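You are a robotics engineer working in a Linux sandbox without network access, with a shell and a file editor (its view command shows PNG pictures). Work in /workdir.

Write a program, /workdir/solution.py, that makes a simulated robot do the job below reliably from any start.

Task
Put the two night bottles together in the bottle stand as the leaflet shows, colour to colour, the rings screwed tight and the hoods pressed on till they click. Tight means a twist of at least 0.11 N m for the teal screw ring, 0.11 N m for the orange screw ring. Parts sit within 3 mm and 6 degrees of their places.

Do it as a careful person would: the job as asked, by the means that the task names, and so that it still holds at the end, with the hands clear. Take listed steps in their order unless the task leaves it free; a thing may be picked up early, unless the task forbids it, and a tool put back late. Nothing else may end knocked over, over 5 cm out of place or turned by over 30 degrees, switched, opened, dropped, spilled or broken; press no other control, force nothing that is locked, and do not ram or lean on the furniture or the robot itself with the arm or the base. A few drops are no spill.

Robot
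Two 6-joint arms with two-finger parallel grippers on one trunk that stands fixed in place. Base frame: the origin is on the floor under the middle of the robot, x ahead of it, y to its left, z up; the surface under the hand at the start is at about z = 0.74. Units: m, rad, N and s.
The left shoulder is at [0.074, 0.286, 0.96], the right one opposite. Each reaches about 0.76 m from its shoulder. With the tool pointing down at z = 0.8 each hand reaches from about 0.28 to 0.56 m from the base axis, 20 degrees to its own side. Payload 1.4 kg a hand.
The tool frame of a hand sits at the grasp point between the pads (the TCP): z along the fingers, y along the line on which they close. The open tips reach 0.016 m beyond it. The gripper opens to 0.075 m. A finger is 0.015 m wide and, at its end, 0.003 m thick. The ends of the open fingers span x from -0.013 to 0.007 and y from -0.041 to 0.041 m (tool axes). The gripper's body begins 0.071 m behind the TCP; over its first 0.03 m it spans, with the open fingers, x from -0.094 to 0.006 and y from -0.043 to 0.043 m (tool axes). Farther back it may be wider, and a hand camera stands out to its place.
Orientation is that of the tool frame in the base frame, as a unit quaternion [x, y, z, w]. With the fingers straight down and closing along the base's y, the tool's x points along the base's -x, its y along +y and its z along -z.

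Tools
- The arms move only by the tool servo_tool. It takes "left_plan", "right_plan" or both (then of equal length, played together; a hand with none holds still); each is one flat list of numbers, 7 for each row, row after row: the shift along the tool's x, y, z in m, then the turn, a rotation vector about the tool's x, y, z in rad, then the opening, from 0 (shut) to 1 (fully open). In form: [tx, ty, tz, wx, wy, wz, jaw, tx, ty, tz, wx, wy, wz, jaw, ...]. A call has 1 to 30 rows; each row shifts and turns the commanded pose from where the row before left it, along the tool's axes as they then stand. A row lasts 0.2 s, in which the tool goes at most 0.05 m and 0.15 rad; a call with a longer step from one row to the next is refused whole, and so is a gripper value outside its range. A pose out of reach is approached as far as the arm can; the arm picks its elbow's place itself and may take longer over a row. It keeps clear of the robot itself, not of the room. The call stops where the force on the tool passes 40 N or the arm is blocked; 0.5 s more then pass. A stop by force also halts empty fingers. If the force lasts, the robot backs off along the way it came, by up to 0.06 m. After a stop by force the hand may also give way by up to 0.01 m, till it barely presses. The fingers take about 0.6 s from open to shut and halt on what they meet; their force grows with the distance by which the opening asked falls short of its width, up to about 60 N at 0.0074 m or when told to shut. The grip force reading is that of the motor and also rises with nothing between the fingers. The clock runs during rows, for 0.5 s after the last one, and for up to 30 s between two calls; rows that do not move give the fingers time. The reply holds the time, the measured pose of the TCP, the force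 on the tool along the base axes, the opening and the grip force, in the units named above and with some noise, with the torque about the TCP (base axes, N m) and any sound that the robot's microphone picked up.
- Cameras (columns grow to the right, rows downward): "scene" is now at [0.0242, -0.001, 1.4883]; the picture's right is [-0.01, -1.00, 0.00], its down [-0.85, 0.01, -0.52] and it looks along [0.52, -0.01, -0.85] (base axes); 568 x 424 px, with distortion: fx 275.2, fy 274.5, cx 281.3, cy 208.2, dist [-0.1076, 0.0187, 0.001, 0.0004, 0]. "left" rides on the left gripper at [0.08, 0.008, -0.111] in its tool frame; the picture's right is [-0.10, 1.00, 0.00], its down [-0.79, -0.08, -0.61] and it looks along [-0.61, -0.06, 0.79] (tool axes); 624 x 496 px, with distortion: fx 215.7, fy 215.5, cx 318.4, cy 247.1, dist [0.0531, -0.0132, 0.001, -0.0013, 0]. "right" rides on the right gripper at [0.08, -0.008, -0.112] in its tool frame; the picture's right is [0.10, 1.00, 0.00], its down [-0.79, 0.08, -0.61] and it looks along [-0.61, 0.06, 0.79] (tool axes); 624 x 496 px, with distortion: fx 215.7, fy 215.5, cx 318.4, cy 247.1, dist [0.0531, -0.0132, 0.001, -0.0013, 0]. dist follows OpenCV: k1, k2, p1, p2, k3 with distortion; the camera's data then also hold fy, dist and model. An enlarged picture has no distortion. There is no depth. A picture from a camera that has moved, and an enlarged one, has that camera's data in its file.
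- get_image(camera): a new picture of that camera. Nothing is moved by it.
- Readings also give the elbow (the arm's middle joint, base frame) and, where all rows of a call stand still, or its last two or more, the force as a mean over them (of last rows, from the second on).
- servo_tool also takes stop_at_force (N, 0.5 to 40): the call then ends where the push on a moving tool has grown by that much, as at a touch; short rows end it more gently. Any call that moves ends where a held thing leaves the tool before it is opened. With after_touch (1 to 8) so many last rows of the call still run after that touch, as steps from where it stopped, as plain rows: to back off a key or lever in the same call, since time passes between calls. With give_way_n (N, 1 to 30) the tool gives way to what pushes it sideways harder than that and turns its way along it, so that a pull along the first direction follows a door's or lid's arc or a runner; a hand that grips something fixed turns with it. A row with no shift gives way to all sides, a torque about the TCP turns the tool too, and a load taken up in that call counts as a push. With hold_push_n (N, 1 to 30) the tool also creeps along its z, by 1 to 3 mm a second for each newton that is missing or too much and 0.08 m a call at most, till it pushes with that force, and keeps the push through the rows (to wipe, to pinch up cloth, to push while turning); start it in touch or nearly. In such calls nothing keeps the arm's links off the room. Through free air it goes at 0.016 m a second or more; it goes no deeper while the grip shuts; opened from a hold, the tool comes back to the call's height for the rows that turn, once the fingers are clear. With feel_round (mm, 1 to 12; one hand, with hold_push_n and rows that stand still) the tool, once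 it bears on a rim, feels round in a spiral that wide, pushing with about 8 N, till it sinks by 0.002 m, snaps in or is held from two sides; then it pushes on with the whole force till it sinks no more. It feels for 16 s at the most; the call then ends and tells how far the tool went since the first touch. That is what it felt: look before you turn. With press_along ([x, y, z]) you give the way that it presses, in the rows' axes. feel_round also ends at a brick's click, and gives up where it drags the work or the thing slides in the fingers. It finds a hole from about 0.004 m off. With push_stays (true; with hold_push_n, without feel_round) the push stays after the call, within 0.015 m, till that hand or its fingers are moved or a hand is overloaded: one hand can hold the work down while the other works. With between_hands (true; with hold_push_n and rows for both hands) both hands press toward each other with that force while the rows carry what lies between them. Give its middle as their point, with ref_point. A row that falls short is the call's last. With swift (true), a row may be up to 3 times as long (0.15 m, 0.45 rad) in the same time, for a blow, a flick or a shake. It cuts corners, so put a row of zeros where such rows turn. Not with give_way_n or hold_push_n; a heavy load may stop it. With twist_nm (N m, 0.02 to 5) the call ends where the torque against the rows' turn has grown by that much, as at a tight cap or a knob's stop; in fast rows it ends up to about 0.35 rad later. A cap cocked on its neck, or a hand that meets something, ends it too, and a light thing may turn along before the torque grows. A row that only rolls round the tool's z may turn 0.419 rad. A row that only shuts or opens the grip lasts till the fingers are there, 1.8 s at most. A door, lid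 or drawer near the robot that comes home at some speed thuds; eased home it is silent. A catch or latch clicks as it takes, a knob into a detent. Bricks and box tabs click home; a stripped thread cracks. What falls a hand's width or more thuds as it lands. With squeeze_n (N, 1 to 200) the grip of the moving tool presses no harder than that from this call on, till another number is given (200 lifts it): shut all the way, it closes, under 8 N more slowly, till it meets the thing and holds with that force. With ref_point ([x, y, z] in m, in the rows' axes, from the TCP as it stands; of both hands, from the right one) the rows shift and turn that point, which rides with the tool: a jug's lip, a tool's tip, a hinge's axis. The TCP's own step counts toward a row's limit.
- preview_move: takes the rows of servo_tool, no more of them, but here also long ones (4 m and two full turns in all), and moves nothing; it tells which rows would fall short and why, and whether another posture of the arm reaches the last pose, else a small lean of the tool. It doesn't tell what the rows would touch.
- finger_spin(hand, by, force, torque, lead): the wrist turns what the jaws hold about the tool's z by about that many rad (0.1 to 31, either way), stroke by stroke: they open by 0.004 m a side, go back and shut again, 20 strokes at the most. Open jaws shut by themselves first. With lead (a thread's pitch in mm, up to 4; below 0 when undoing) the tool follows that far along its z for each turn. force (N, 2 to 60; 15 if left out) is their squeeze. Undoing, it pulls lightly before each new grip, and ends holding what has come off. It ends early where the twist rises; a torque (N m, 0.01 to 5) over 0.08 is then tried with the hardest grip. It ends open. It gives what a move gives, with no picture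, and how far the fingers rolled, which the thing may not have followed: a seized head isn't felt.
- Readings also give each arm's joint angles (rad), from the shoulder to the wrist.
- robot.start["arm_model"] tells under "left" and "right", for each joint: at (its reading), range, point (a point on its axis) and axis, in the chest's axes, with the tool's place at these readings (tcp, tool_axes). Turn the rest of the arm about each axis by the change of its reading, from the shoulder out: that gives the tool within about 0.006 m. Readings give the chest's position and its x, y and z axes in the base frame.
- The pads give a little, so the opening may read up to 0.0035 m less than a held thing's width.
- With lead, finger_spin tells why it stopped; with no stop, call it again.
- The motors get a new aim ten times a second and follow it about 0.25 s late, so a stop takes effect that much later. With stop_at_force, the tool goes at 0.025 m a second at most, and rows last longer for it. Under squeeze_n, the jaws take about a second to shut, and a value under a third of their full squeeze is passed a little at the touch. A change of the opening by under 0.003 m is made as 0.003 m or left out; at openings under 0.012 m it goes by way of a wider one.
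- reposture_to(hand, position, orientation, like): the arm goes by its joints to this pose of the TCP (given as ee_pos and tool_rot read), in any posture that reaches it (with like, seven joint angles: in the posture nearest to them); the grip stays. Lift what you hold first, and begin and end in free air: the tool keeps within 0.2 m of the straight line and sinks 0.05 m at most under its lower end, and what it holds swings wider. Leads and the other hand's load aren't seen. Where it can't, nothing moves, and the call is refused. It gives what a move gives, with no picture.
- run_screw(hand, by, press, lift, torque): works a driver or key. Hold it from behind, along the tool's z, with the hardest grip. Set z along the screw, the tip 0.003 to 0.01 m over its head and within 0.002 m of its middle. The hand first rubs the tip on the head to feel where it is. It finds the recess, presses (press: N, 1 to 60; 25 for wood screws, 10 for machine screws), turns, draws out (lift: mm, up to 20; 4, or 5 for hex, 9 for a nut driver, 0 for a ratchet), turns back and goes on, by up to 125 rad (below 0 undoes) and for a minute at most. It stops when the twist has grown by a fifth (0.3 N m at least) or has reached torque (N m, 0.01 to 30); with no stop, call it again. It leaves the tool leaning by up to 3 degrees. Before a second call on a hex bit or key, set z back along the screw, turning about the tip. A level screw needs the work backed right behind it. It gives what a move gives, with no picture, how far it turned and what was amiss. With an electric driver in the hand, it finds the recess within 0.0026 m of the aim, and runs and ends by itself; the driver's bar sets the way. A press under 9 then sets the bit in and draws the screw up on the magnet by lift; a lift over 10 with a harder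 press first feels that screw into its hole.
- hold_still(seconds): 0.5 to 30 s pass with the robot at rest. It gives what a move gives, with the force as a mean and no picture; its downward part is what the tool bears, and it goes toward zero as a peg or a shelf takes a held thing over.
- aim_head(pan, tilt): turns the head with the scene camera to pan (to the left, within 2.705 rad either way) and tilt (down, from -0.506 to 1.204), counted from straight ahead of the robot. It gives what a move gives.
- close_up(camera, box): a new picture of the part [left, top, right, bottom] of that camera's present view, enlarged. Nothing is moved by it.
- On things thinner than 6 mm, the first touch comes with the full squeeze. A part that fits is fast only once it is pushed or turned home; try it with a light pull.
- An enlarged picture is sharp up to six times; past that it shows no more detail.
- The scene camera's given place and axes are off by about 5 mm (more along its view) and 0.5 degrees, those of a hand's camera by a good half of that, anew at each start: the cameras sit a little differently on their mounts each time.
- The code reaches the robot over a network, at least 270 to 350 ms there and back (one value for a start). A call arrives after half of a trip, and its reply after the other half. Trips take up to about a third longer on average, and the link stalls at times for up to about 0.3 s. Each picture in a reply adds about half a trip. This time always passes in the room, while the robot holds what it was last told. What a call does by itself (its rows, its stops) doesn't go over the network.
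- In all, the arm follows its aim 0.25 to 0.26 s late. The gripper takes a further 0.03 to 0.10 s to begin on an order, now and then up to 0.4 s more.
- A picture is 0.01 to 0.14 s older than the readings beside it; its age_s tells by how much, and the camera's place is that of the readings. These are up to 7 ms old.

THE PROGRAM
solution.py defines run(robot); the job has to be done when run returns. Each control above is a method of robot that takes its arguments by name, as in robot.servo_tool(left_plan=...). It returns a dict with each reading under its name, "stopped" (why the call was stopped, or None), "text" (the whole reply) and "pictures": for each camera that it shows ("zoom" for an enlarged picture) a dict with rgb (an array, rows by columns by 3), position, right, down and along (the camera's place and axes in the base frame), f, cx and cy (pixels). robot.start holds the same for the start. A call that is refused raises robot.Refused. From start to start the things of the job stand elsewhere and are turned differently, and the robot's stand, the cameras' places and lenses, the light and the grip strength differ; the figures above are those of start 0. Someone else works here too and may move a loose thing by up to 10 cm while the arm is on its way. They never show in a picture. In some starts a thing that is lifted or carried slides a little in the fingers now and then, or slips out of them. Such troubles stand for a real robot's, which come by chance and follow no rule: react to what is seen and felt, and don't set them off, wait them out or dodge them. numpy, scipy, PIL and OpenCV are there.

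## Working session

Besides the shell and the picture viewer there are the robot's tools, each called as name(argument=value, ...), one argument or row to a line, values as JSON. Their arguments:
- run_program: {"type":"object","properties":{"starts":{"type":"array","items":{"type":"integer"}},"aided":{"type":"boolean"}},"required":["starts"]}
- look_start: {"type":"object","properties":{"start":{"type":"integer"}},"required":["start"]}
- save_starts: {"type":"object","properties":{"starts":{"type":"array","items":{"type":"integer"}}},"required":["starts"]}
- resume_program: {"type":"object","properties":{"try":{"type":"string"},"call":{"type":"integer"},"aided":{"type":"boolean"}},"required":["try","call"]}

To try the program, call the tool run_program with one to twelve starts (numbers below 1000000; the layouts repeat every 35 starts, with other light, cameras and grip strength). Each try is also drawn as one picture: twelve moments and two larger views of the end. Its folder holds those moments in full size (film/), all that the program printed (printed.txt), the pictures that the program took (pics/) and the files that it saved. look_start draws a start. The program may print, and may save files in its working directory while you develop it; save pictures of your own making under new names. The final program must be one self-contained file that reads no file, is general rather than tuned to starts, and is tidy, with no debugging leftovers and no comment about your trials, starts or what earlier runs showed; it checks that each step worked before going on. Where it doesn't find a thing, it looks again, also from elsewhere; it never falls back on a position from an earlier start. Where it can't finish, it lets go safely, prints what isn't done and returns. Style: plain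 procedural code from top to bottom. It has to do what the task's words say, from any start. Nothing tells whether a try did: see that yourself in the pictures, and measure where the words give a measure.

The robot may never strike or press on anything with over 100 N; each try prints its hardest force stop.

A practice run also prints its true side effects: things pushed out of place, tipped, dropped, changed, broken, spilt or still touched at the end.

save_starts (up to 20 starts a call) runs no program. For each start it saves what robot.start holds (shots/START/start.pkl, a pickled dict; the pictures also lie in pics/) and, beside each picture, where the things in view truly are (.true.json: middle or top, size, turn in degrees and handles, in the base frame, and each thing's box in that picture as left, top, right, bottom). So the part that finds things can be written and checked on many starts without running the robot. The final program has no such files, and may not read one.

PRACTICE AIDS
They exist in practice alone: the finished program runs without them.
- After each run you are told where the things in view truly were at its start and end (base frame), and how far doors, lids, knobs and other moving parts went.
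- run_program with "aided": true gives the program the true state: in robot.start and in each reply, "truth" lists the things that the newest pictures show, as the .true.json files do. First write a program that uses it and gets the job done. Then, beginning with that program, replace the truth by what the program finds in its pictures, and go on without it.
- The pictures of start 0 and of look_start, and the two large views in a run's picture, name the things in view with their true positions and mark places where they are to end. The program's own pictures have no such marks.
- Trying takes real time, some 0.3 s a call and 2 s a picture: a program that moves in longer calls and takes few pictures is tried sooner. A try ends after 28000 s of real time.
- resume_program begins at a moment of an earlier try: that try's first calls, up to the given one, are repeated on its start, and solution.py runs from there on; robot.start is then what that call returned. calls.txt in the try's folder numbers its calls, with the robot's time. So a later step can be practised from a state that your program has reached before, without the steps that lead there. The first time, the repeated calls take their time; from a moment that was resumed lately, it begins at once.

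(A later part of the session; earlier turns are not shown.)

run_program(
  starts=[40,42,44,46,51,54,57,61,63,69,47,38],
  aided=true,
)

```text
start 40: the program ran to its end; ended at 6 s after 7 calls; force stops 0; side effects: none; picture: runs/018_start40/film.png
truly, at the start (base frame, m): bottle stand middle [0.408, -0.046, 0.758], turned 5.0 degrees; teal wide bottle middle [0.47, 0.174, 0.79], turned -132.0 degrees; vent tube middle [0.357, 0.263, 0.754], turned 3.0 degrees; wide teat middle [0.462, 0.086, 0.759], turned 51.0 degrees; orange wide bottle middle [0.302, 0.076, 0.79], turned 40.0 degrees; vent tube middle [0.611, -0.122, 0.779], turned -168.0 degrees; wide teat middle [0.535, -0.157, 0.759], turned 153.0 degrees; teal screw ring middle [0.364, 0.326, 0.748], turned -67.0 degrees; teal bottle hood middle [0.571, 0.169, 0.767], turned -127.0 degrees; orange screw ring middle [0.626, -0.252, 0.748], turned -66.0 degrees; orange bottle hood middle [0.529, -0.246, 0.767], turned 78.0 degrees
truly, at the end (base frame, m): bottle stand middle [0.408, -0.046, 0.758], turned 5.0 degrees; teal wide bottle middle [0.47, 0.174, 0.79], turned -132.0 degrees; vent tube middle [0.357, 0.263, 0.754], turned 3.0 degrees; wide teat middle [0.462, 0.086, 0.759], turned 51.0 degrees; orange wide bottle middle [0.302, 0.076, 0.79], turned 40.0 degrees; vent tube middle [0.611, -0.122, 0.779], turned -168.0 degrees; wide teat middle [0.535, -0.157, 0.759], turned 153.0 degrees; teal screw ring middle [0.364, 0.326, 0.748], turned -67.0 degrees; teal bottle hood middle [0.571, 0.169, 0.767], turned -127.0 degrees; orange screw ring middle [0.626, -0.252, 0.748], turned -66.0 degrees; orange bottle hood middle [0.529, -0.246, 0.767], turned 78.0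 degrees

start 42: the program ran to its end; ended at 7 s after 7 calls; force stops 0; side effects: none; picture: runs/018_start42/film.png
truly, at the start (base frame, m): bottle stand middle [0.415, 0.144, 0.758], turned -104.0 degrees; teal wide bottle middle [0.476, 0.39, 0.79], turned 1.0 degrees; vent tube middle [0.636, 0.17, 0.759], turned -87.0 degrees; wide teat middle [0.589, 0.321, 0.759], turned 22.0 degrees; orange wide bottle middle [0.428, -0.203, 0.79], turned 10.0 degrees; vent tube middle [0.603, 0.057, 0.779], turned 68.0 degrees; wide teat middle [0.475, -0.03, 0.759], turned 105.0 degrees; teal screw ring middle [0.344, 0.364, 0.748], turned 102.0 degrees; teal bottle hood middle [0.495, 0.478, 0.767], turned 42.0 degrees; orange screw ring middle [0.614, -0.059, 0.748], turned 124.0 degrees; orange bottle hood middle [0.39, -0.11, 0.767], turned -38.0 degrees; tube holder middle [0.594, 0.176, 0.777], turned -103.0 degrees; leaflet middle [0.797, 0.09, 0.873], turned -86.0 degrees
truly, at the end (base frame, m): bottle stand middle [0.415, 0.144, 0.758], turned -104.0 degrees; teal wide bottle middle [0.476, 0.39, 0.79], turned 1.0 degrees; vent tube middle [0.636, 0.17, 0.759], turned -87.0 degrees; wide teat middle [0.589, 0.321, 0.759], turned 22.0 degrees; orange wide bottle middle [0.428, -0.203, 0.79], turned 10.0 degrees; vent tube middle [0.603, 0.057, 0.779], turned 68.0 degrees; wide teat middle [0.475, -0.03, 0.759], turned 105.0 degrees; teal screw ring middle [0.344, 0.364, 0.748], turned 102.0 degrees; teal bottle hood middle [0.495, 0.478, 0.767], turned 42.0 degrees; orange screw ring middle [0.614, -0.059, 0.748], turned 124.0 degrees; orange bottle hood middle [0.39, -0.11, 0.767], turned -38.0 degrees

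start 44: the program ran to its end; ended at 7 s after 7 calls; force stops 0; side effects: none; picture: runs/018_start44/film.png
truly, at the start (base frame, m): bottle stand middle [0.387, 0.049, 0.758], turned 8.0 degrees; teal wide bottle middle [0.534, 0.19, 0.79], turned -98.0 degrees; vent tube middle [0.259, 0.257, 0.775], turned -53.0 degrees; wide teat middle [0.57, 0.315, 0.759], turned 0.0 degrees; orange wide bottle middle [0.619, -0.114, 0.79], turned -83.0 degrees; vent tube middle [0.36, -0.093, 0.779], turned 154.0 degrees; wide teat middle [0.331, -0.191, 0.759], turned 8.0 degrees; teal screw ring middle [0.323, 0.315, 0.748], turned 40.0 degrees; teal bottle hood middle [0.308, 0.217, 0.767], turned -100.0 degrees; orange screw ring middle [0.527, -0.075, 0.748], turned 21.0 degrees; orange bottle hood middle [0.602, -0.228, 0.767], turned -123.0 degrees; tube holder middle [0.57, 0.05, 0.777], turned -90.0 degrees
truly, at the end (base frame, m): bottle stand middle [0.387, 0.049, 0.758], turned 8.0 degrees; teal wide bottle middle [0.534, 0.19, 0.79], turned -98.0 degrees; vent tube middle [0.259, 0.257, 0.775], turned -53.0 degrees; wide teat middle [0.57, 0.315, 0.759], turned 0.0 degrees; orange wide bottle middle [0.619, -0.114, 0.79], turned -83.0 degrees; vent tube middle [0.36, -0.093, 0.779], turned 154.0 degrees; wide teat middle [0.331, -0.191, 0.759], turned 8.0 degrees; teal screw ring middle [0.323, 0.315, 0.748], turned 40.0 degrees; teal bottle hood middle [0.308, 0.217, 0.767], turned -100.0 degrees; orange screw ring middle [0.527, -0.075, 0.748], turned 21.0 degrees; orange bottle hood middle [0.602, -0.228, 0.767], turned -123.0 degrees

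start 46: the program ran to its end; ended at 7 s after 7 calls; force stops 0; side effects: none; picture: runs/018_start46/film.png
truly, at the start (base frame, m): bottle stand middle [0.39, 0.107, 0.758], turned 9.0 degrees; teal wide bottle middle [0.388, 0.384, 0.79], turned -164.0 degrees; vent tube middle [0.616, 0.033, 0.759], turned -100.0 degrees; wide teat middle [0.441, -0.111, 0.759], turned 10.0 degrees; orange wide bottle middle [0.593, -0.118, 0.79], turned -90.0 degrees; vent tube middle [0.628, 0.135, 0.779], turned 180.0 degrees; wide teat middle [0.553, -0.241, 0.759], turned -82.0 degrees; teal screw ring middle [0.619, 0.29, 0.748], turned 40.0 degrees; teal bottle hood middle [0.518, 0.429, 0.767], turned 111.0 degrees; orange screw ring middle [0.343, -0.13, 0.748], turned -71.0 degrees; orange bottle hood middle [0.586, -0.323, 0.767], turned 70.0 degrees; tube holder middle [0.577, 0.041, 0.777], turned -94.0 degrees
truly, at the end (base frame, m): bottle stand middle [0.39, 0.107, 0.758], turned 9.0 degrees; teal wide bottle middle [0.388, 0.384, 0.79], turned -164.0 degrees; vent tube middle [0.616, 0.033, 0.759], turned -100.0 degrees; wide teat middle [0.441, -0.111, 0.759], turned 10.0 degrees; orange wide bottle middle [0.593, -0.118, 0.79], turned -90.0 degrees; vent tube middle [0.628, 0.135, 0.779], turned 180.0 degrees; wide teat middle [0.553, -0.241, 0.759], turned -82.0 degrees; teal screw ring middle [0.619, 0.29, 0.748], turned 40.0 degrees; teal bottle hood middle [0.518, 0.429, 0.767], turned 111.0 degrees; orange screw ring middle [0.343, -0.13, 0.748], turned -71.0 degrees; orange bottle hood middle [0.586, -0.323, 0.767], turned 70.0 degrees

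start 51: the program ran to its end; ended at 6 s after 6 calls; force stops 0; side effects: none; picture: runs/018_start51/film.png
truly, at the start (base frame, m): bottle stand middle [0.489, -0.048, 0.758], turned -12.0 degrees; teal wide bottle middle [0.691, 0.105, 0.79], turned -114.0 degrees; vent tube middle [0.572, 0.208, 0.779], turned 162.0 degrees; wide teat middle [0.52, 0.087, 0.759], turned -5.0 degrees; orange wide bottle middle [0.619, -0.219, 0.79], turned 60.0 degrees; vent tube middle [0.564, -0.337, 0.779], turned 18.0 degrees; wide teat middle [0.496, -0.227, 0.759], turned 167.0 degrees; teal screw ring middle [0.41, 0.085, 0.748], turned -71.0 degrees; teal bottle hood middle [0.631, 0.331, 0.767], turned -34.0 degrees; orange screw ring middle [0.561, -0.329, 0.748], turned -21.0 degrees; orange bottle hood middle [0.394, -0.245, 0.767], turned -63.0 degrees
truly, at the end (base frame, m): bottle stand middle [0.489, -0.048, 0.758], turned -12.0 degrees; teal wide bottle middle [0.691, 0.105, 0.79], turned -114.0 degrees; vent tube middle [0.572, 0.208, 0.779], turned 162.0 degrees; wide teat middle [0.52, 0.087, 0.759], turned -5.0 degrees; orange wide bottle middle [0.619, -0.219, 0.79], turned 60.0 degrees; vent tube middle [0.564, -0.337, 0.779], turned 18.0 degrees; wide teat middle [0.496, -0.227, 0.759], turned 167.0 degrees; teal screw ring middle [0.41, 0.085, 0.748], turned -71.0 degrees; teal bottle hood middle [0.631, 0.331, 0.767], turned -34.0 degrees; orange screw ring middle [0.561, -0.329, 0.748], turned -21.0 degrees; orange bottle hood middle [0.394, -0.245, 0.767], turned -63.0 degrees

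start 54: the program ran to its end; ended at 7 s after 7 calls; force stops 0; side effects: none; picture: runs/018_start54/film.png
truly, at the start (base frame, m): bottle stand middle [0.404, 0.012, 0.758], turned 98.0 degrees; teal wide bottle middle [0.553, 0.338, 0.79], turned 7.0 degrees; vent tube middle [0.646, 0.031, 0.754], turned 36.0 degrees; wide teat middle [0.424, 0.349, 0.759], turned 139.0 degrees; orange wide bottle middle [0.629, -0.105, 0.79], turned -88.0 degrees; vent tube middle [0.359, -0.152, 0.779], turned 19.0 degrees; wide teat middle [0.522, -0.059, 0.759], turned 160.0 degrees; teal screw ring middle [0.323, 0.3, 0.748], turned -116.0 degrees; teal bottle hood middle [0.51, 0.225, 0.767], turned 44.0 degrees; orange screw ring middle [0.452, -0.274, 0.748], turned -78.0 degrees; orange bottle hood middle [0.455, -0.184, 0.767], turned -86.0 degrees; tube holder middle [0.576, 0.103, 0.777], turned -98.0 degrees
truly, at the end (base frame, m): bottle stand middle [0.404, 0.012, 0.758], turned 98.0 degrees; teal wide bottle middle [0.553, 0.338, 0.79], turned 7.0 degrees; vent tube middle [0.646, 0.031, 0.754], turned 36.0 degrees; wide teat middle [0.424, 0.349, 0.759], turned 139.0 degrees; orange wide bottle middle [0.629, -0.105, 0.79], turned -88.0 degrees; vent tube middle [0.359, -0.152, 0.779], turned 19.0 degrees; wide teat middle [0.522, -0.059, 0.759], turned 160.0 degrees; teal screw ring middle [0.323, 0.3, 0.748], turned -116.0 degrees; teal bottle hood middle [0.51, 0.225, 0.767], turned 44.0 degrees; orange screw ring middle [0.452, -0.274, 0.748], turned -78.0 degrees; orange bottle hood middle [0.455, -0.184, 0.767], turned -86.0 degrees

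start 57: the program ran to its end; ended at 6 s after 7 calls; force stops 0; side effects: none; picture: runs/018_start57/film.png
truly, at the start (base frame, m): bottle stand middle [0.406, 0.069, 0.758], turned 179.0 degrees; teal wide bottle middle [0.544, 0.405, 0.79], turned 59.0 degrees; vent tube middle [0.658, 0.136, 0.779], turned -56.0 degrees; wide teat middle [0.401, 0.194, 0.759], turned -47.0 degrees; orange wide bottle middle [0.432, -0.195, 0.79], turned -123.0 degrees; vent tube middle [0.569, -0.108, 0.754], turned 93.0 degrees; wide teat middle [0.574, 0.114, 0.759], turned -16.0 degrees; teal screw ring middle [0.426, 0.317, 0.748], turned 90.0 degrees; teal bottle hood middle [0.582, 0.241, 0.767], turned -103.0 degrees; orange screw ring middle [0.476, -0.076, 0.748], turned 163.0 degrees; orange bottle hood middle [0.518, -0.267, 0.767], turned -2.0 degrees
truly, at the end (base frame, m): bottle stand middle [0.406, 0.069, 0.758], turned 179.0 degrees; teal wide bottle middle [0.544, 0.405, 0.79], turned 59.0 degrees; vent tube middle [0.658, 0.136, 0.779], turned -56.0 degrees; wide teat middle [0.401, 0.194, 0.759], turned -47.0 degrees; orange wide bottle middle [0.432, -0.195, 0.79], turned -123.0 degrees; vent tube middle [0.569, -0.108, 0.754], turned 93.0 degrees; wide teat middle [0.574, 0.114, 0.759], turned -16.0 degrees; teal screw ring middle [0.426, 0.317, 0.748], turned 90.0 degrees; teal bottle hood middle [0.582, 0.241, 0.767], turned -103.0 degrees; orange screw ring middle [0.476, -0.076, 0.748], turned 163.0 degrees; orange bottle hood middle [0.518, -0.267, 0.767], turned -2.0 degrees

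start 61: the program ran to its end; ended at 7 s after 7 calls; force stops 0; side effects: none; picture: runs/018_start61/film.png
truly, at the start (base frame, m): bottle stand middle [0.504, 0.1, 0.758], turned -90.0 degrees; teal wide bottle middle [0.391, -0.007, 0.79], turned 83.0 degrees; vent tube middle [0.592, 0.1, 0.754], turned 59.0 degrees; wide teat middle [0.403, 0.415, 0.759], turned -148.0 degrees; orange wide bottle middle [0.44, -0.273, 0.79], turned -38.0 degrees; vent tube middle [0.666, 0.269, 0.779], turned -13.0 degrees; wide teat middle [0.385, -0.147, 0.759], turned 116.0 degrees; teal screw ring middle [0.36, 0.153, 0.748], turned -22.0 degrees; teal bottle hood middle [0.495, 0.293, 0.767], turned -17.0 degrees; orange screw ring middle [0.633, -0.181, 0.748], turned -41.0 degrees; orange bottle hood middle [0.528, -0.081, 0.767], turned 126.0 degrees; tube holder middle [0.639, 0.145, 0.777], turned -85.0 degrees
truly, at the end (base frame, m): bottle stand middle [0.504, 0.1, 0.758], turned -90.0 degrees; teal wide bottle middle [0.391, -0.007, 0.79], turned 83.0 degrees; vent tube middle [0.592, 0.1, 0.754], turned 59.0 degrees; wide teat middle [0.403, 0.415, 0.759], turned -148.0 degrees; orange wide bottle middle [0.44, -0.273, 0.79], turned -38.0 degrees; vent tube middle [0.666, 0.269, 0.779], turned -13.0 degrees; wide teat middle [0.385, -0.147, 0.759], turned 116.0 degrees; teal screw ring middle [0.36, 0.153, 0.748], turned -22.0 degrees; teal bottle hood middle [0.495, 0.293, 0.767], turned -17.0 degrees; orange screw ring middle [0.633, -0.181, 0.748], turned -41.0 degrees; orange bottle hood middle [0.528, -0.081, 0.767], turned 126.0 degrees

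start 63: the program ran to its end; ended at 6 s after 7 calls; force stops 0; side effects: none; picture: runs/018_start63/film.png
truly, at the start (base frame, m): bottle stand middle [0.31, 0.098, 0.758], turned 31.0 degrees; teal wide bottle middle [0.532, 0.212, 0.79], turned -144.0 degrees; vent tube middle [0.546, 0.127, 0.779], turned -40.0 degrees; wide teat middle [0.415, -0.099, 0.759], turned -65.0 degrees; orange wide bottle middle [0.399, -0.322, 0.79], turned -108.0 degrees; vent tube middle [0.38, -0.182, 0.754], turned 15.0 degrees; wide teat middle [0.57, -0.272, 0.759], turned -116.0 degrees; teal screw ring middle [0.422, 0.316, 0.748], turned -54.0 degrees; teal bottle hood middle [0.561, 0.34, 0.767], turned 50.0 degrees; orange screw ring middle [0.372, -0.232, 0.748], turned -111.0 degrees; orange bottle hood middle [0.532, -0.113, 0.767], turned -80.0 degrees; tube holder middle [0.524, 0.073, 0.777], turned -64.0 degrees
truly, at the end (base frame, m): bottle stand middle [0.31, 0.098, 0.758], turned 31.0 degrees; teal wide bottle middle [0.532, 0.212, 0.79], turned -144.0 degrees; vent tube middle [0.546, 0.127, 0.779], turned -40.0 degrees; wide teat middle [0.415, -0.099, 0.759], turned -65.0 degrees; orange wide bottle middle [0.399, -0.322, 0.79], turned -108.0 degrees; vent tube middle [0.38, -0.182, 0.754], turned 15.0 degrees; wide teat middle [0.57, -0.272, 0.759], turned -116.0 degrees; teal screw ring middle [0.422, 0.316, 0.748], turned -54.0 degrees; teal bottle hood middle [0.561, 0.34, 0.767], turned 50.0 degrees; orange screw ring middle [0.372, -0.232, 0.748], turned -111.0 degrees; orange bottle hood middle [0.532, -0.113, 0.767], turned -80.0 degrees

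start 69: the program ran to its end; ended at 6 s after 7 calls; force stops 0; side effects: none; picture: runs/018_start69/film.png
truly, at the start (base frame, m): bottle stand middle [0.432, 0.064, 0.758], turned -87.0 degrees; teal wide bottle middle [0.642, 0.41, 0.79], turned 125.0 degrees; vent tube middle [0.515, 0.037, 0.754], turned 176.0 degrees; wide teat middle [0.381, 0.355, 0.759], turned -137.0 degrees; orange wide bottle middle [0.519, -0.118, 0.79], turned -107.0 degrees; vent tube middle [0.371, 0.217, 0.779], turned 92.0 degrees; wide teat middle [0.312, 0.021, 0.759], turned -163.0 degrees; teal screw ring middle [0.447, 0.251, 0.748], turned 17.0 degrees; teal bottle hood middle [0.539, 0.235, 0.767], turned 145.0 degrees; orange screw ring middle [0.489, -0.29, 0.748], turned -107.0 degrees; orange bottle hood middle [0.718, -0.167, 0.767], turned 14.0 degrees; tube holder middle [0.565, 0.09, 0.777], turned -60.0 degrees
truly, at the end (base frame, m): bottle stand middle [0.432, 0.064, 0.758], turned -87.0 degrees; teal wide bottle middle [0.642, 0.41, 0.79], turned 125.0 degrees; vent tube middle [0.515, 0.037, 0.754], turned 176.0 degrees; wide teat middle [0.381, 0.355, 0.759], turned -137.0 degrees; orange wide bottle middle [0.519, -0.118, 0.79], turned -107.0 degrees; vent tube middle [0.371, 0.217, 0.779], turned 92.0 degrees; wide teat middle [0.312, 0.021, 0.759], turned -163.0 degrees; teal screw ring middle [0.447, 0.251, 0.748], turned 17.0 degrees; teal bottle hood middle [0.539, 0.235, 0.767], turned 145.0 degrees; orange screw ring middle [0.489, -0.29, 0.748], turned -107.0 degrees; orange bottle hood middle [0.718, -0.167, 0.767], turned 14.0 degrees

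start 47: the program ran to its end; ended at 5 s after 6 calls; force stops 0; side effects: none; picture: runs/018_start47/film.png
truly, at the start (base frame, m): bottle stand middle [0.416, 0.015, 0.758], turned 2.0 degrees; teal wide bottle middle [0.588, 0.132, 0.79], turned 143.0 degrees; vent tube middle [0.584, 0.221, 0.779], turned -40.0 degrees; wide teat middle [0.416, 0.13, 0.759], turned 36.0 degrees; orange wide bottle middle [0.501, -0.351, 0.79], turned 28.0 degrees; vent tube middle [0.472, -0.183, 0.779], turned -55.0 degrees; wide teat middle [0.551, -0.14, 0.759], turned 147.0 degrees; teal screw ring middle [0.756, 0.288, 0.748], turned 154.0 degrees; teal bottle hood middle [0.329, 0.261, 0.767], turned 176.0 degrees; orange screw ring middle [0.669, -0.299, 0.748], turned 2.0 degrees; orange bottle hood middle [0.382, -0.104, 0.767], turned -78.0 degrees
truly, at the end (base frame, m): bottle stand middle [0.416, 0.015, 0.758], turned 2.0 degrees; teal wide bottle middle [0.588, 0.132, 0.79], turned 143.0 degrees; vent tube middle [0.584, 0.221, 0.779], turned -40.0 degrees; wide teat middle [0.416, 0.13, 0.759], turned 36.0 degrees; orange wide bottle middle [0.501, -0.351, 0.79], turned 28.0 degrees; vent tube middle [0.472, -0.183, 0.779], turned -55.0 degrees; wide teat middle [0.551, -0.14, 0.759], turned 147.0 degrees; teal screw ring middle [0.756, 0.288, 0.748], turned 154.0 degrees; teal bottle hood middle [0.329, 0.261, 0.767], turned 176.0 degrees; orange screw ring middle [0.669, -0.299, 0.748], turned 2.0 degrees; orange bottle hood middle [0.382, -0.104, 0.767], turned -78.0 degrees

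start 38: the program ran to its end; ended at 5 s after 6 calls; force stops 0; side effects: none; picture: runs/018_start38/film.png
truly, at the start (base frame, m): bottle stand middle [0.38, -0.068, 0.758], turned 23.0 degrees; teal wide bottle middle [0.509, 0.087, 0.79], turned 64.0 degrees; vent tube middle [0.533, 0.225, 0.779], turned -131.0 degrees; wide teat middle [0.628, 0.099, 0.759], turned -141.0 degrees; orange wide bottle middle [0.631, -0.269, 0.79], turned -49.0 degrees; vent tube middle [0.381, -0.246, 0.779], turned -131.0 degrees; wide teat middle [0.494, -0.274, 0.759], turned -19.0 degrees; teal screw ring middle [0.337, 0.084, 0.748], turned 128.0 degrees; teal bottle hood middle [0.56, 0.341, 0.767], turned 74.0 degrees; orange screw ring middle [0.405, -0.205, 0.748], turned 90.0 degrees; orange bottle hood middle [0.579, -0.183, 0.767], turned -178.0 degrees
truly, at the end (base frame, m): bottle stand middle [0.38, -0.068, 0.758], turned 23.0 degrees; teal wide bottle middle [0.509, 0.087, 0.79], turned 64.0 degrees; vent tube middle [0.533, 0.225, 0.779], turned -131.0 degrees; wide teat middle [0.628, 0.099, 0.759], turned -141.0 degrees; orange wide bottle middle [0.631, -0.269, 0.79], turned -49.0 degrees; vent tube middle [0.381, -0.246, 0.779], turned -131.0 degrees; wide teat middle [0.494, -0.274, 0.759], turned -19.0 degrees; teal screw ring middle [0.337, 0.084, 0.748], turned 128.0 degrees; teal bottle hood middle [0.56, 0.341, 0.767], turned 74.0 degrees; orange screw ring middle [0.405, -0.205, 0.748], turned 90.0 degrees; orange bottle hood middle [0.579, -0.183, 0.767], turned -178.0 degrees
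```

```bash
cd /workdir && ls -la . src dev && wc -l src/*.py dev/*.py && cat src/a_geometry.py
```

```text
.:
total 40
drwxr-xr-x  9 agent agent 4096 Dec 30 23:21 .
drwxr-xr-x 22 root  root  4096 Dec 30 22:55 ..
drwxr-xr-x  3 agent agent 4096 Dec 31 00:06 dev
drwxr-xr-x  2 agent agent 4096 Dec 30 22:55 pics
drwxr-xr-x 35 agent agent 4096 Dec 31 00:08 runs
drwxr-xr-x 37 agent agent 4096 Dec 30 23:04 shots
-rw-r--r--  1 agent agent   68 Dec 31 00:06 solution.py
drwxr-xr-x  2 agent agent 4096 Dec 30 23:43 src
drwxr-xr-x  3 agent agent 4096 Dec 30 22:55 start0
drwxr-xr-x  2 agent agent 4096 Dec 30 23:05 v

dev:
total 36496
drwxr-xr-x 3 agent agent     4096 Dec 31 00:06 .
drwxr-xr-x 9 agent agent     4096 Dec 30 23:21 ..
drwxr-xr-x 2 agent agent     4096 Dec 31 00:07 __pycache__
-rw-r--r-- 1 agent agent     4856 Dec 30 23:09 base.py
-rw-r--r-- 1 agent agent    61602 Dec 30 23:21 calib.pkl
-rw-r--r-- 1 agent agent     2634 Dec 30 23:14 calib1.py
-rw-r--r-- 1 agent agent     1777 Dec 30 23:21 calib2.py
-rw-r--r-- 1 agent agent     2281 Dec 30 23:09 exp2.py
-rw-r--r-- 1 agent agent     1160 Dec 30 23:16 exp3.py
-rw-r--r-- 1 agent agent      820 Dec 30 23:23 fing0.py
-rw-r--r-- 1 agent agent     3262 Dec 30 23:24 fing1.py
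-rw-r--r-- 1 agent agent     1049 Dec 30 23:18 grip1.py
-rw-r--r-- 1 agent agent     2011 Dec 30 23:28 harness.py
-rw-r--r-- 1 agent agent     1493 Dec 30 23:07 kin0.py
-rw-r--r-- 1 agent agent     1965 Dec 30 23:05 lay.py
-rw-r--r-- 1 agent agent     1464 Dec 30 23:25 load.py
-rw-r--r-- 1 agent agent     2128 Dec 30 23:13 model1.py
-rw-r--r-- 1 agent agent     3029 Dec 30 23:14 model2.py
-rw-r--r-- 1 agent agent      754 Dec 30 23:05 mont.py
-rw-r--r-- 1 agent agent     4390 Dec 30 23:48 ph1.py
-rw-r--r-- 1 agent agent      846 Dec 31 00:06 surv0.py
-rw-r--r-- 1 agent agent      697 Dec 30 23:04 truth.py
-rw-r--r-- 1 agent agent 37201486 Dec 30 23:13 views.pkl
-rw-r--r-- 1 agent agent     5409 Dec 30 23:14 vis0.py

src:
total 44
drwxr-xr-x 2 agent agent  4096 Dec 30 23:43 .
drwxr-xr-x 9 agent agent  4096 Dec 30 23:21 ..
-rw-r--r-- 1 agent agent  6686 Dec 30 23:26 a_geometry.py
-rw-r--r-- 1 agent agent 11463 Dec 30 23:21 b_vision.py
-rw-r--r-- 1 agent agent  8236 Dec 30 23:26 c_filter.py
-rw-r--r-- 1 agent agent  3233 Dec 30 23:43 d_motion.py
  144 src/a_geometry.py
  216 src/b_vision.py
  199 src/c_filter.py
   77 src/d_motion.py
   89 dev/base.py
   44 dev/calib1.py
   27 dev/calib2.py
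   50 dev/exp2.py
   27 dev/exp3.py
   16 dev/fing0.py
   54 dev/fing1.py
   18 dev/grip1.py
   31 dev/harness.py
   35 dev/kin0.py
   35 dev/lay.py
   25 dev/load.py
   37 dev/model1.py
   39 dev/model2.py
   13 dev/mont.py
   72 dev/ph1.py
   14 dev/surv0.py
   13 dev/truth.py
   91 dev/vis0.py
 1366 total
"""Assemble two baby bottles in their stand: bottles, vent tubes, teats, screw rings, hoods.

Every part is a solid of revolution, found by fitting its outline in the pictures. One Kalman
filter holds the parts' poses together with the errors of the cameras and of the arms' readings.
"""
from types import SimpleNamespace

import cv2
import numpy as np
from scipy.spatial import ConvexHull
from scipy.spatial.transform import Rotation

# ---------------------------------------------------------------- dimensions

TABLE = 0.74
UP = np.array([0.0, 0.0, 1.0])
SIDE = {"left": 1, "right": -1}
COLOURS = ("teal", "orange")

# Profiles of the parts: (radius, height) in mm, from the foot outwards and up.
PROFILES = {
    "socket": [(28, 12), (33.2, 12), (33.2, 36), (30.8, 36), (28, 33), (28, 12)],
    "bottle": [(0, 0), (25, 0), (27.5, 3), (27.5, 75), (20.5, 85), (20.5, 100), (0, 100)],
    "tube": [(0, 0), (2.7, 0), (5.6, 5.6), (5.6, 66.5), (21, 66.5), (21, 68.5), (11.2, 68.5),
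             (11.2, 77), (9.7, 78.5), (0, 78.5)],
    "teat": [(0, 0), (21, 0), (21, 2.5), (15.8, 2.5), (15.4, 16), (12, 21.5), (5, 27), (4.3, 30),
             (5.5, 34), (4.5, 37), (2.5, 38), (0, 38)],
    "ring": [(22.5, 0), (28.5, 0), (28.5, 3.7), (25.3, 3.7), (24.2, 17), (17, 17), (17, 14),
             (22.5, 14), (22.5, 0)],
    "hood": [(0, 0), (29, 0), (29, 7), (28.3, 7.5), (27.3, 30), (24.6, 40), (22, 47), (17.4, 52),
             (12, 54), (0, 54)],
}
PRINTED_LINES = {"bottle": [(27.5, 19), (27.5, 57), (27.5, 70)]}

# The arm: link lengths (m), joint ranges (rad), and the hand camera's place in the tool frame.
UPPER_ARM, FOREARM, FOREARM_BEND = 0.264, np.hypot(0.245, 0.06), np.arctan2(0.06, 0.245)
WRIST_LINK, WRIST_TO_TCP = 0.074, np.array([0.044, 0.0, 0.1663])
JOINT_LOW = np.array([-2.58, -1.536, 0.035, -1.536, 0.035, -2.059])
JOINT_HIGH = np.array([3.02, 2.059, 3.054, 1.536, 3.107, 2.059])
OPEN = 0.075

# The gripper as convex pieces, each a list of slabs (z, x from, x to, y from, y to) in mm.
# A finger's y counts outwards from its pad.
FINGER_PIECES = [[(16, -5, 6.5, 0, 2.7), (-12, -30, 6.5, 0, 7.7)],
                 [(-12, -30, 6.5, 0, 7.7), (-36, -58, 7, 0, 18)],
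                 [(-36, -58, 7, 0, 18), (-45, -94, 7, 0, 25), (-66, -94, 7, 0, 28)]]
BODY_PIECES = [[(-57, -94, 6, -44, 44), (-102, -94, 6, -44, 44)],
               [(-102, -74, -14, -30, 30), (-200, -74, -14, -30, 30)],
               [(-105, -15, 80, -12, 12), (-125, -15, 80, -12, 12)],
               [(-101, 70, 108, -23, 23), (-140, 70, 108, -23, 23)]]
# A finger's outline as the hand's camera sees it.
FINGER_OUTLINE = np.array([(-29.8, 0.8, -12.3), (-14.4, -0.1, 4.8), (-4.6, 0, 15.6), (5.5, 0, 15.5),
                           (6.1, 2.7, 16.1), (6.3, 7.6, -11.9), (6.6, 15.4, -31.4)]) / 1000

S = SimpleNamespace()      # everything that the program knows during one run


# ---------------------------------------------------------------- rotations and kinematics

def unit(v):
    return v / (np.linalg.norm(v, axis=-1, keepdims=True) + 1e-12)


def rot(vector):
    return cv2.Rodrigues(np.asarray(vector, float))[0]


def rotvec(R):
    return Rotation.from_matrix(R).as_rotvec()


def turn_onto(a, b):
    """The smallest rotation that takes direction a to direction b."""
    axis = np.cross(a, b)
    return rot(unit(axis) * np.arctan2(np.linalg.norm(axis), a @ b))


def about(point, R=np.eye(3)):
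    """Maps a shift and a turn about point, in the axes R, to a twist about the base origin."""
    M = np.kron(np.eye(2), R)
    M[:3, 3:] = np.cross(point, R.T).T
    return M


def tool_axes(azimuth, lean):
    """Tool orientation with level jaws, the fingers leaning from straight down towards azimuth."""
    azimuth, lean = np.broadcast_arrays(np.asarray(azimuth, float), np.asarray(lean, float))
    ca, sa, cl, sl = np.cos(azimuth), np.sin(azimuth), np.cos(lean), np.sin(lean)
    return np.stack([np.stack([-ca * cl, -sa * cl, -sl], -1), np.stack([-sa, ca, 0 * ca], -1),
                     np.stack([ca * sl, sa * sl, -cl], -1)], -1)


def shoulder(hand):
    return np.array([0.06, 0.3 * SIDE[hand], 0.96])


def solve_arm(hand, p, R):
    """Joint angles for tool poses (any leading shape), and the length that the arm has to spare."""
    side, z = SIDE[hand], R[..., 2]
    wrist = p - R @ WRIST_TO_TCP - shoulder(hand)
    yaw = np.arctan2(wrist[..., 1], wrist[..., 0])
    out = np.stack([np.cos(yaw), np.sin(yaw), 0 * yaw], -1)
    pitch = np.arctan2((z * out).sum(-1), z[..., 2]) % (2 * np.pi)
    u = np.hypot(wrist[..., 0], wrist[..., 1]) - 0.02 - WRIST_LINK * np.sin(pitch)
    v = wrist[..., 2] - WRIST_LINK * np.cos(pitch)
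    span = np.hypot(u, v)
    bend = np.arccos(np.clip((span ** 2 - UPPER_ARM ** 2 - FOREARM ** 2) / (2 * UPPER_ARM * FOREARM), -1, 1))
    lift = np.arctan2(u, v) - np.arctan2(FOREARM * np.sin(bend), UPPER_ARM + FOREARM * np.cos(bend))
    elbow = bend + FOREARM_BEND
    swing = np.pi / 2 + side * np.arcsin(np.clip((z * np.cross(UP, out)).sum(-1), -1, 1))
    zero = np.cos(pitch)[..., None] * out - np.sin(pitch)[..., None] * UP
    roll = -side * np.arctan2((R[..., 0] * np.cross(z, zero)).sum(-1), (R[..., 0] * zero).sum(-1))
    return np.stack([-side * yaw, lift, elbow, pitch - lift - elbow, swing, roll], -1), UPPER_ARM + FOREARM - span


def arm_frames(hand, q):
    """A point on each joint's axis, the axes, and the tool pose for joint angles q."""
    side = SIDE[hand]
    out = np.array([np.cos(q[0]), -side * np.sin(q[0]), 0.0])
    across = np.cross(UP, out)
    pitch = q[1] + q[2] + q[3]
    upper, fore, link, zero = (np.sin(a) * out + np.cos(a) * UP
                               for a in (q[1], q[1] + q[2] - FOREARM_BEND, pitch, pitch + np.pi / 2))
    points = np.cumsum([shoulder(hand), 0.02 * out, UPPER_ARM * upper, FOREARM * fore,
                        WRIST_LINK * link, np.zeros(3)], axis=0)
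    z = np.sin(q[4]) * link - side * np.cos(q[4]) * across
    x = np.cos(q[5]) * zero - side * np.sin(q[5]) * np.cross(z, zero)
    R = np.stack([x, np.cross(z, x), z], -1)
    axes = np.array([-side * UP, across, across, across, -side * zero, -side * z])
    return points, axes, points[5] + R @ WRIST_TO_TCP, R


def slab_corners(slabs):
    return np.array([(x, y, z) for z, x0, x1, y0, y1 in slabs for x in (x0, x1) for y in (y0, y1)]) / 1000


def gripper_faces(opening):
    """Face equations of the gripper's convex pieces in the tool frame."""
    pieces = [slab_corners(slabs) for slabs in BODY_PIECES]
    pieces += [(slab_corners(slabs) + [0, opening / 2, 0]) * [1, side, 1]
               for slabs in FINGER_PIECES for side in (1, -1)]
    return [ConvexHull(piece).equations for piece in pieces]
```

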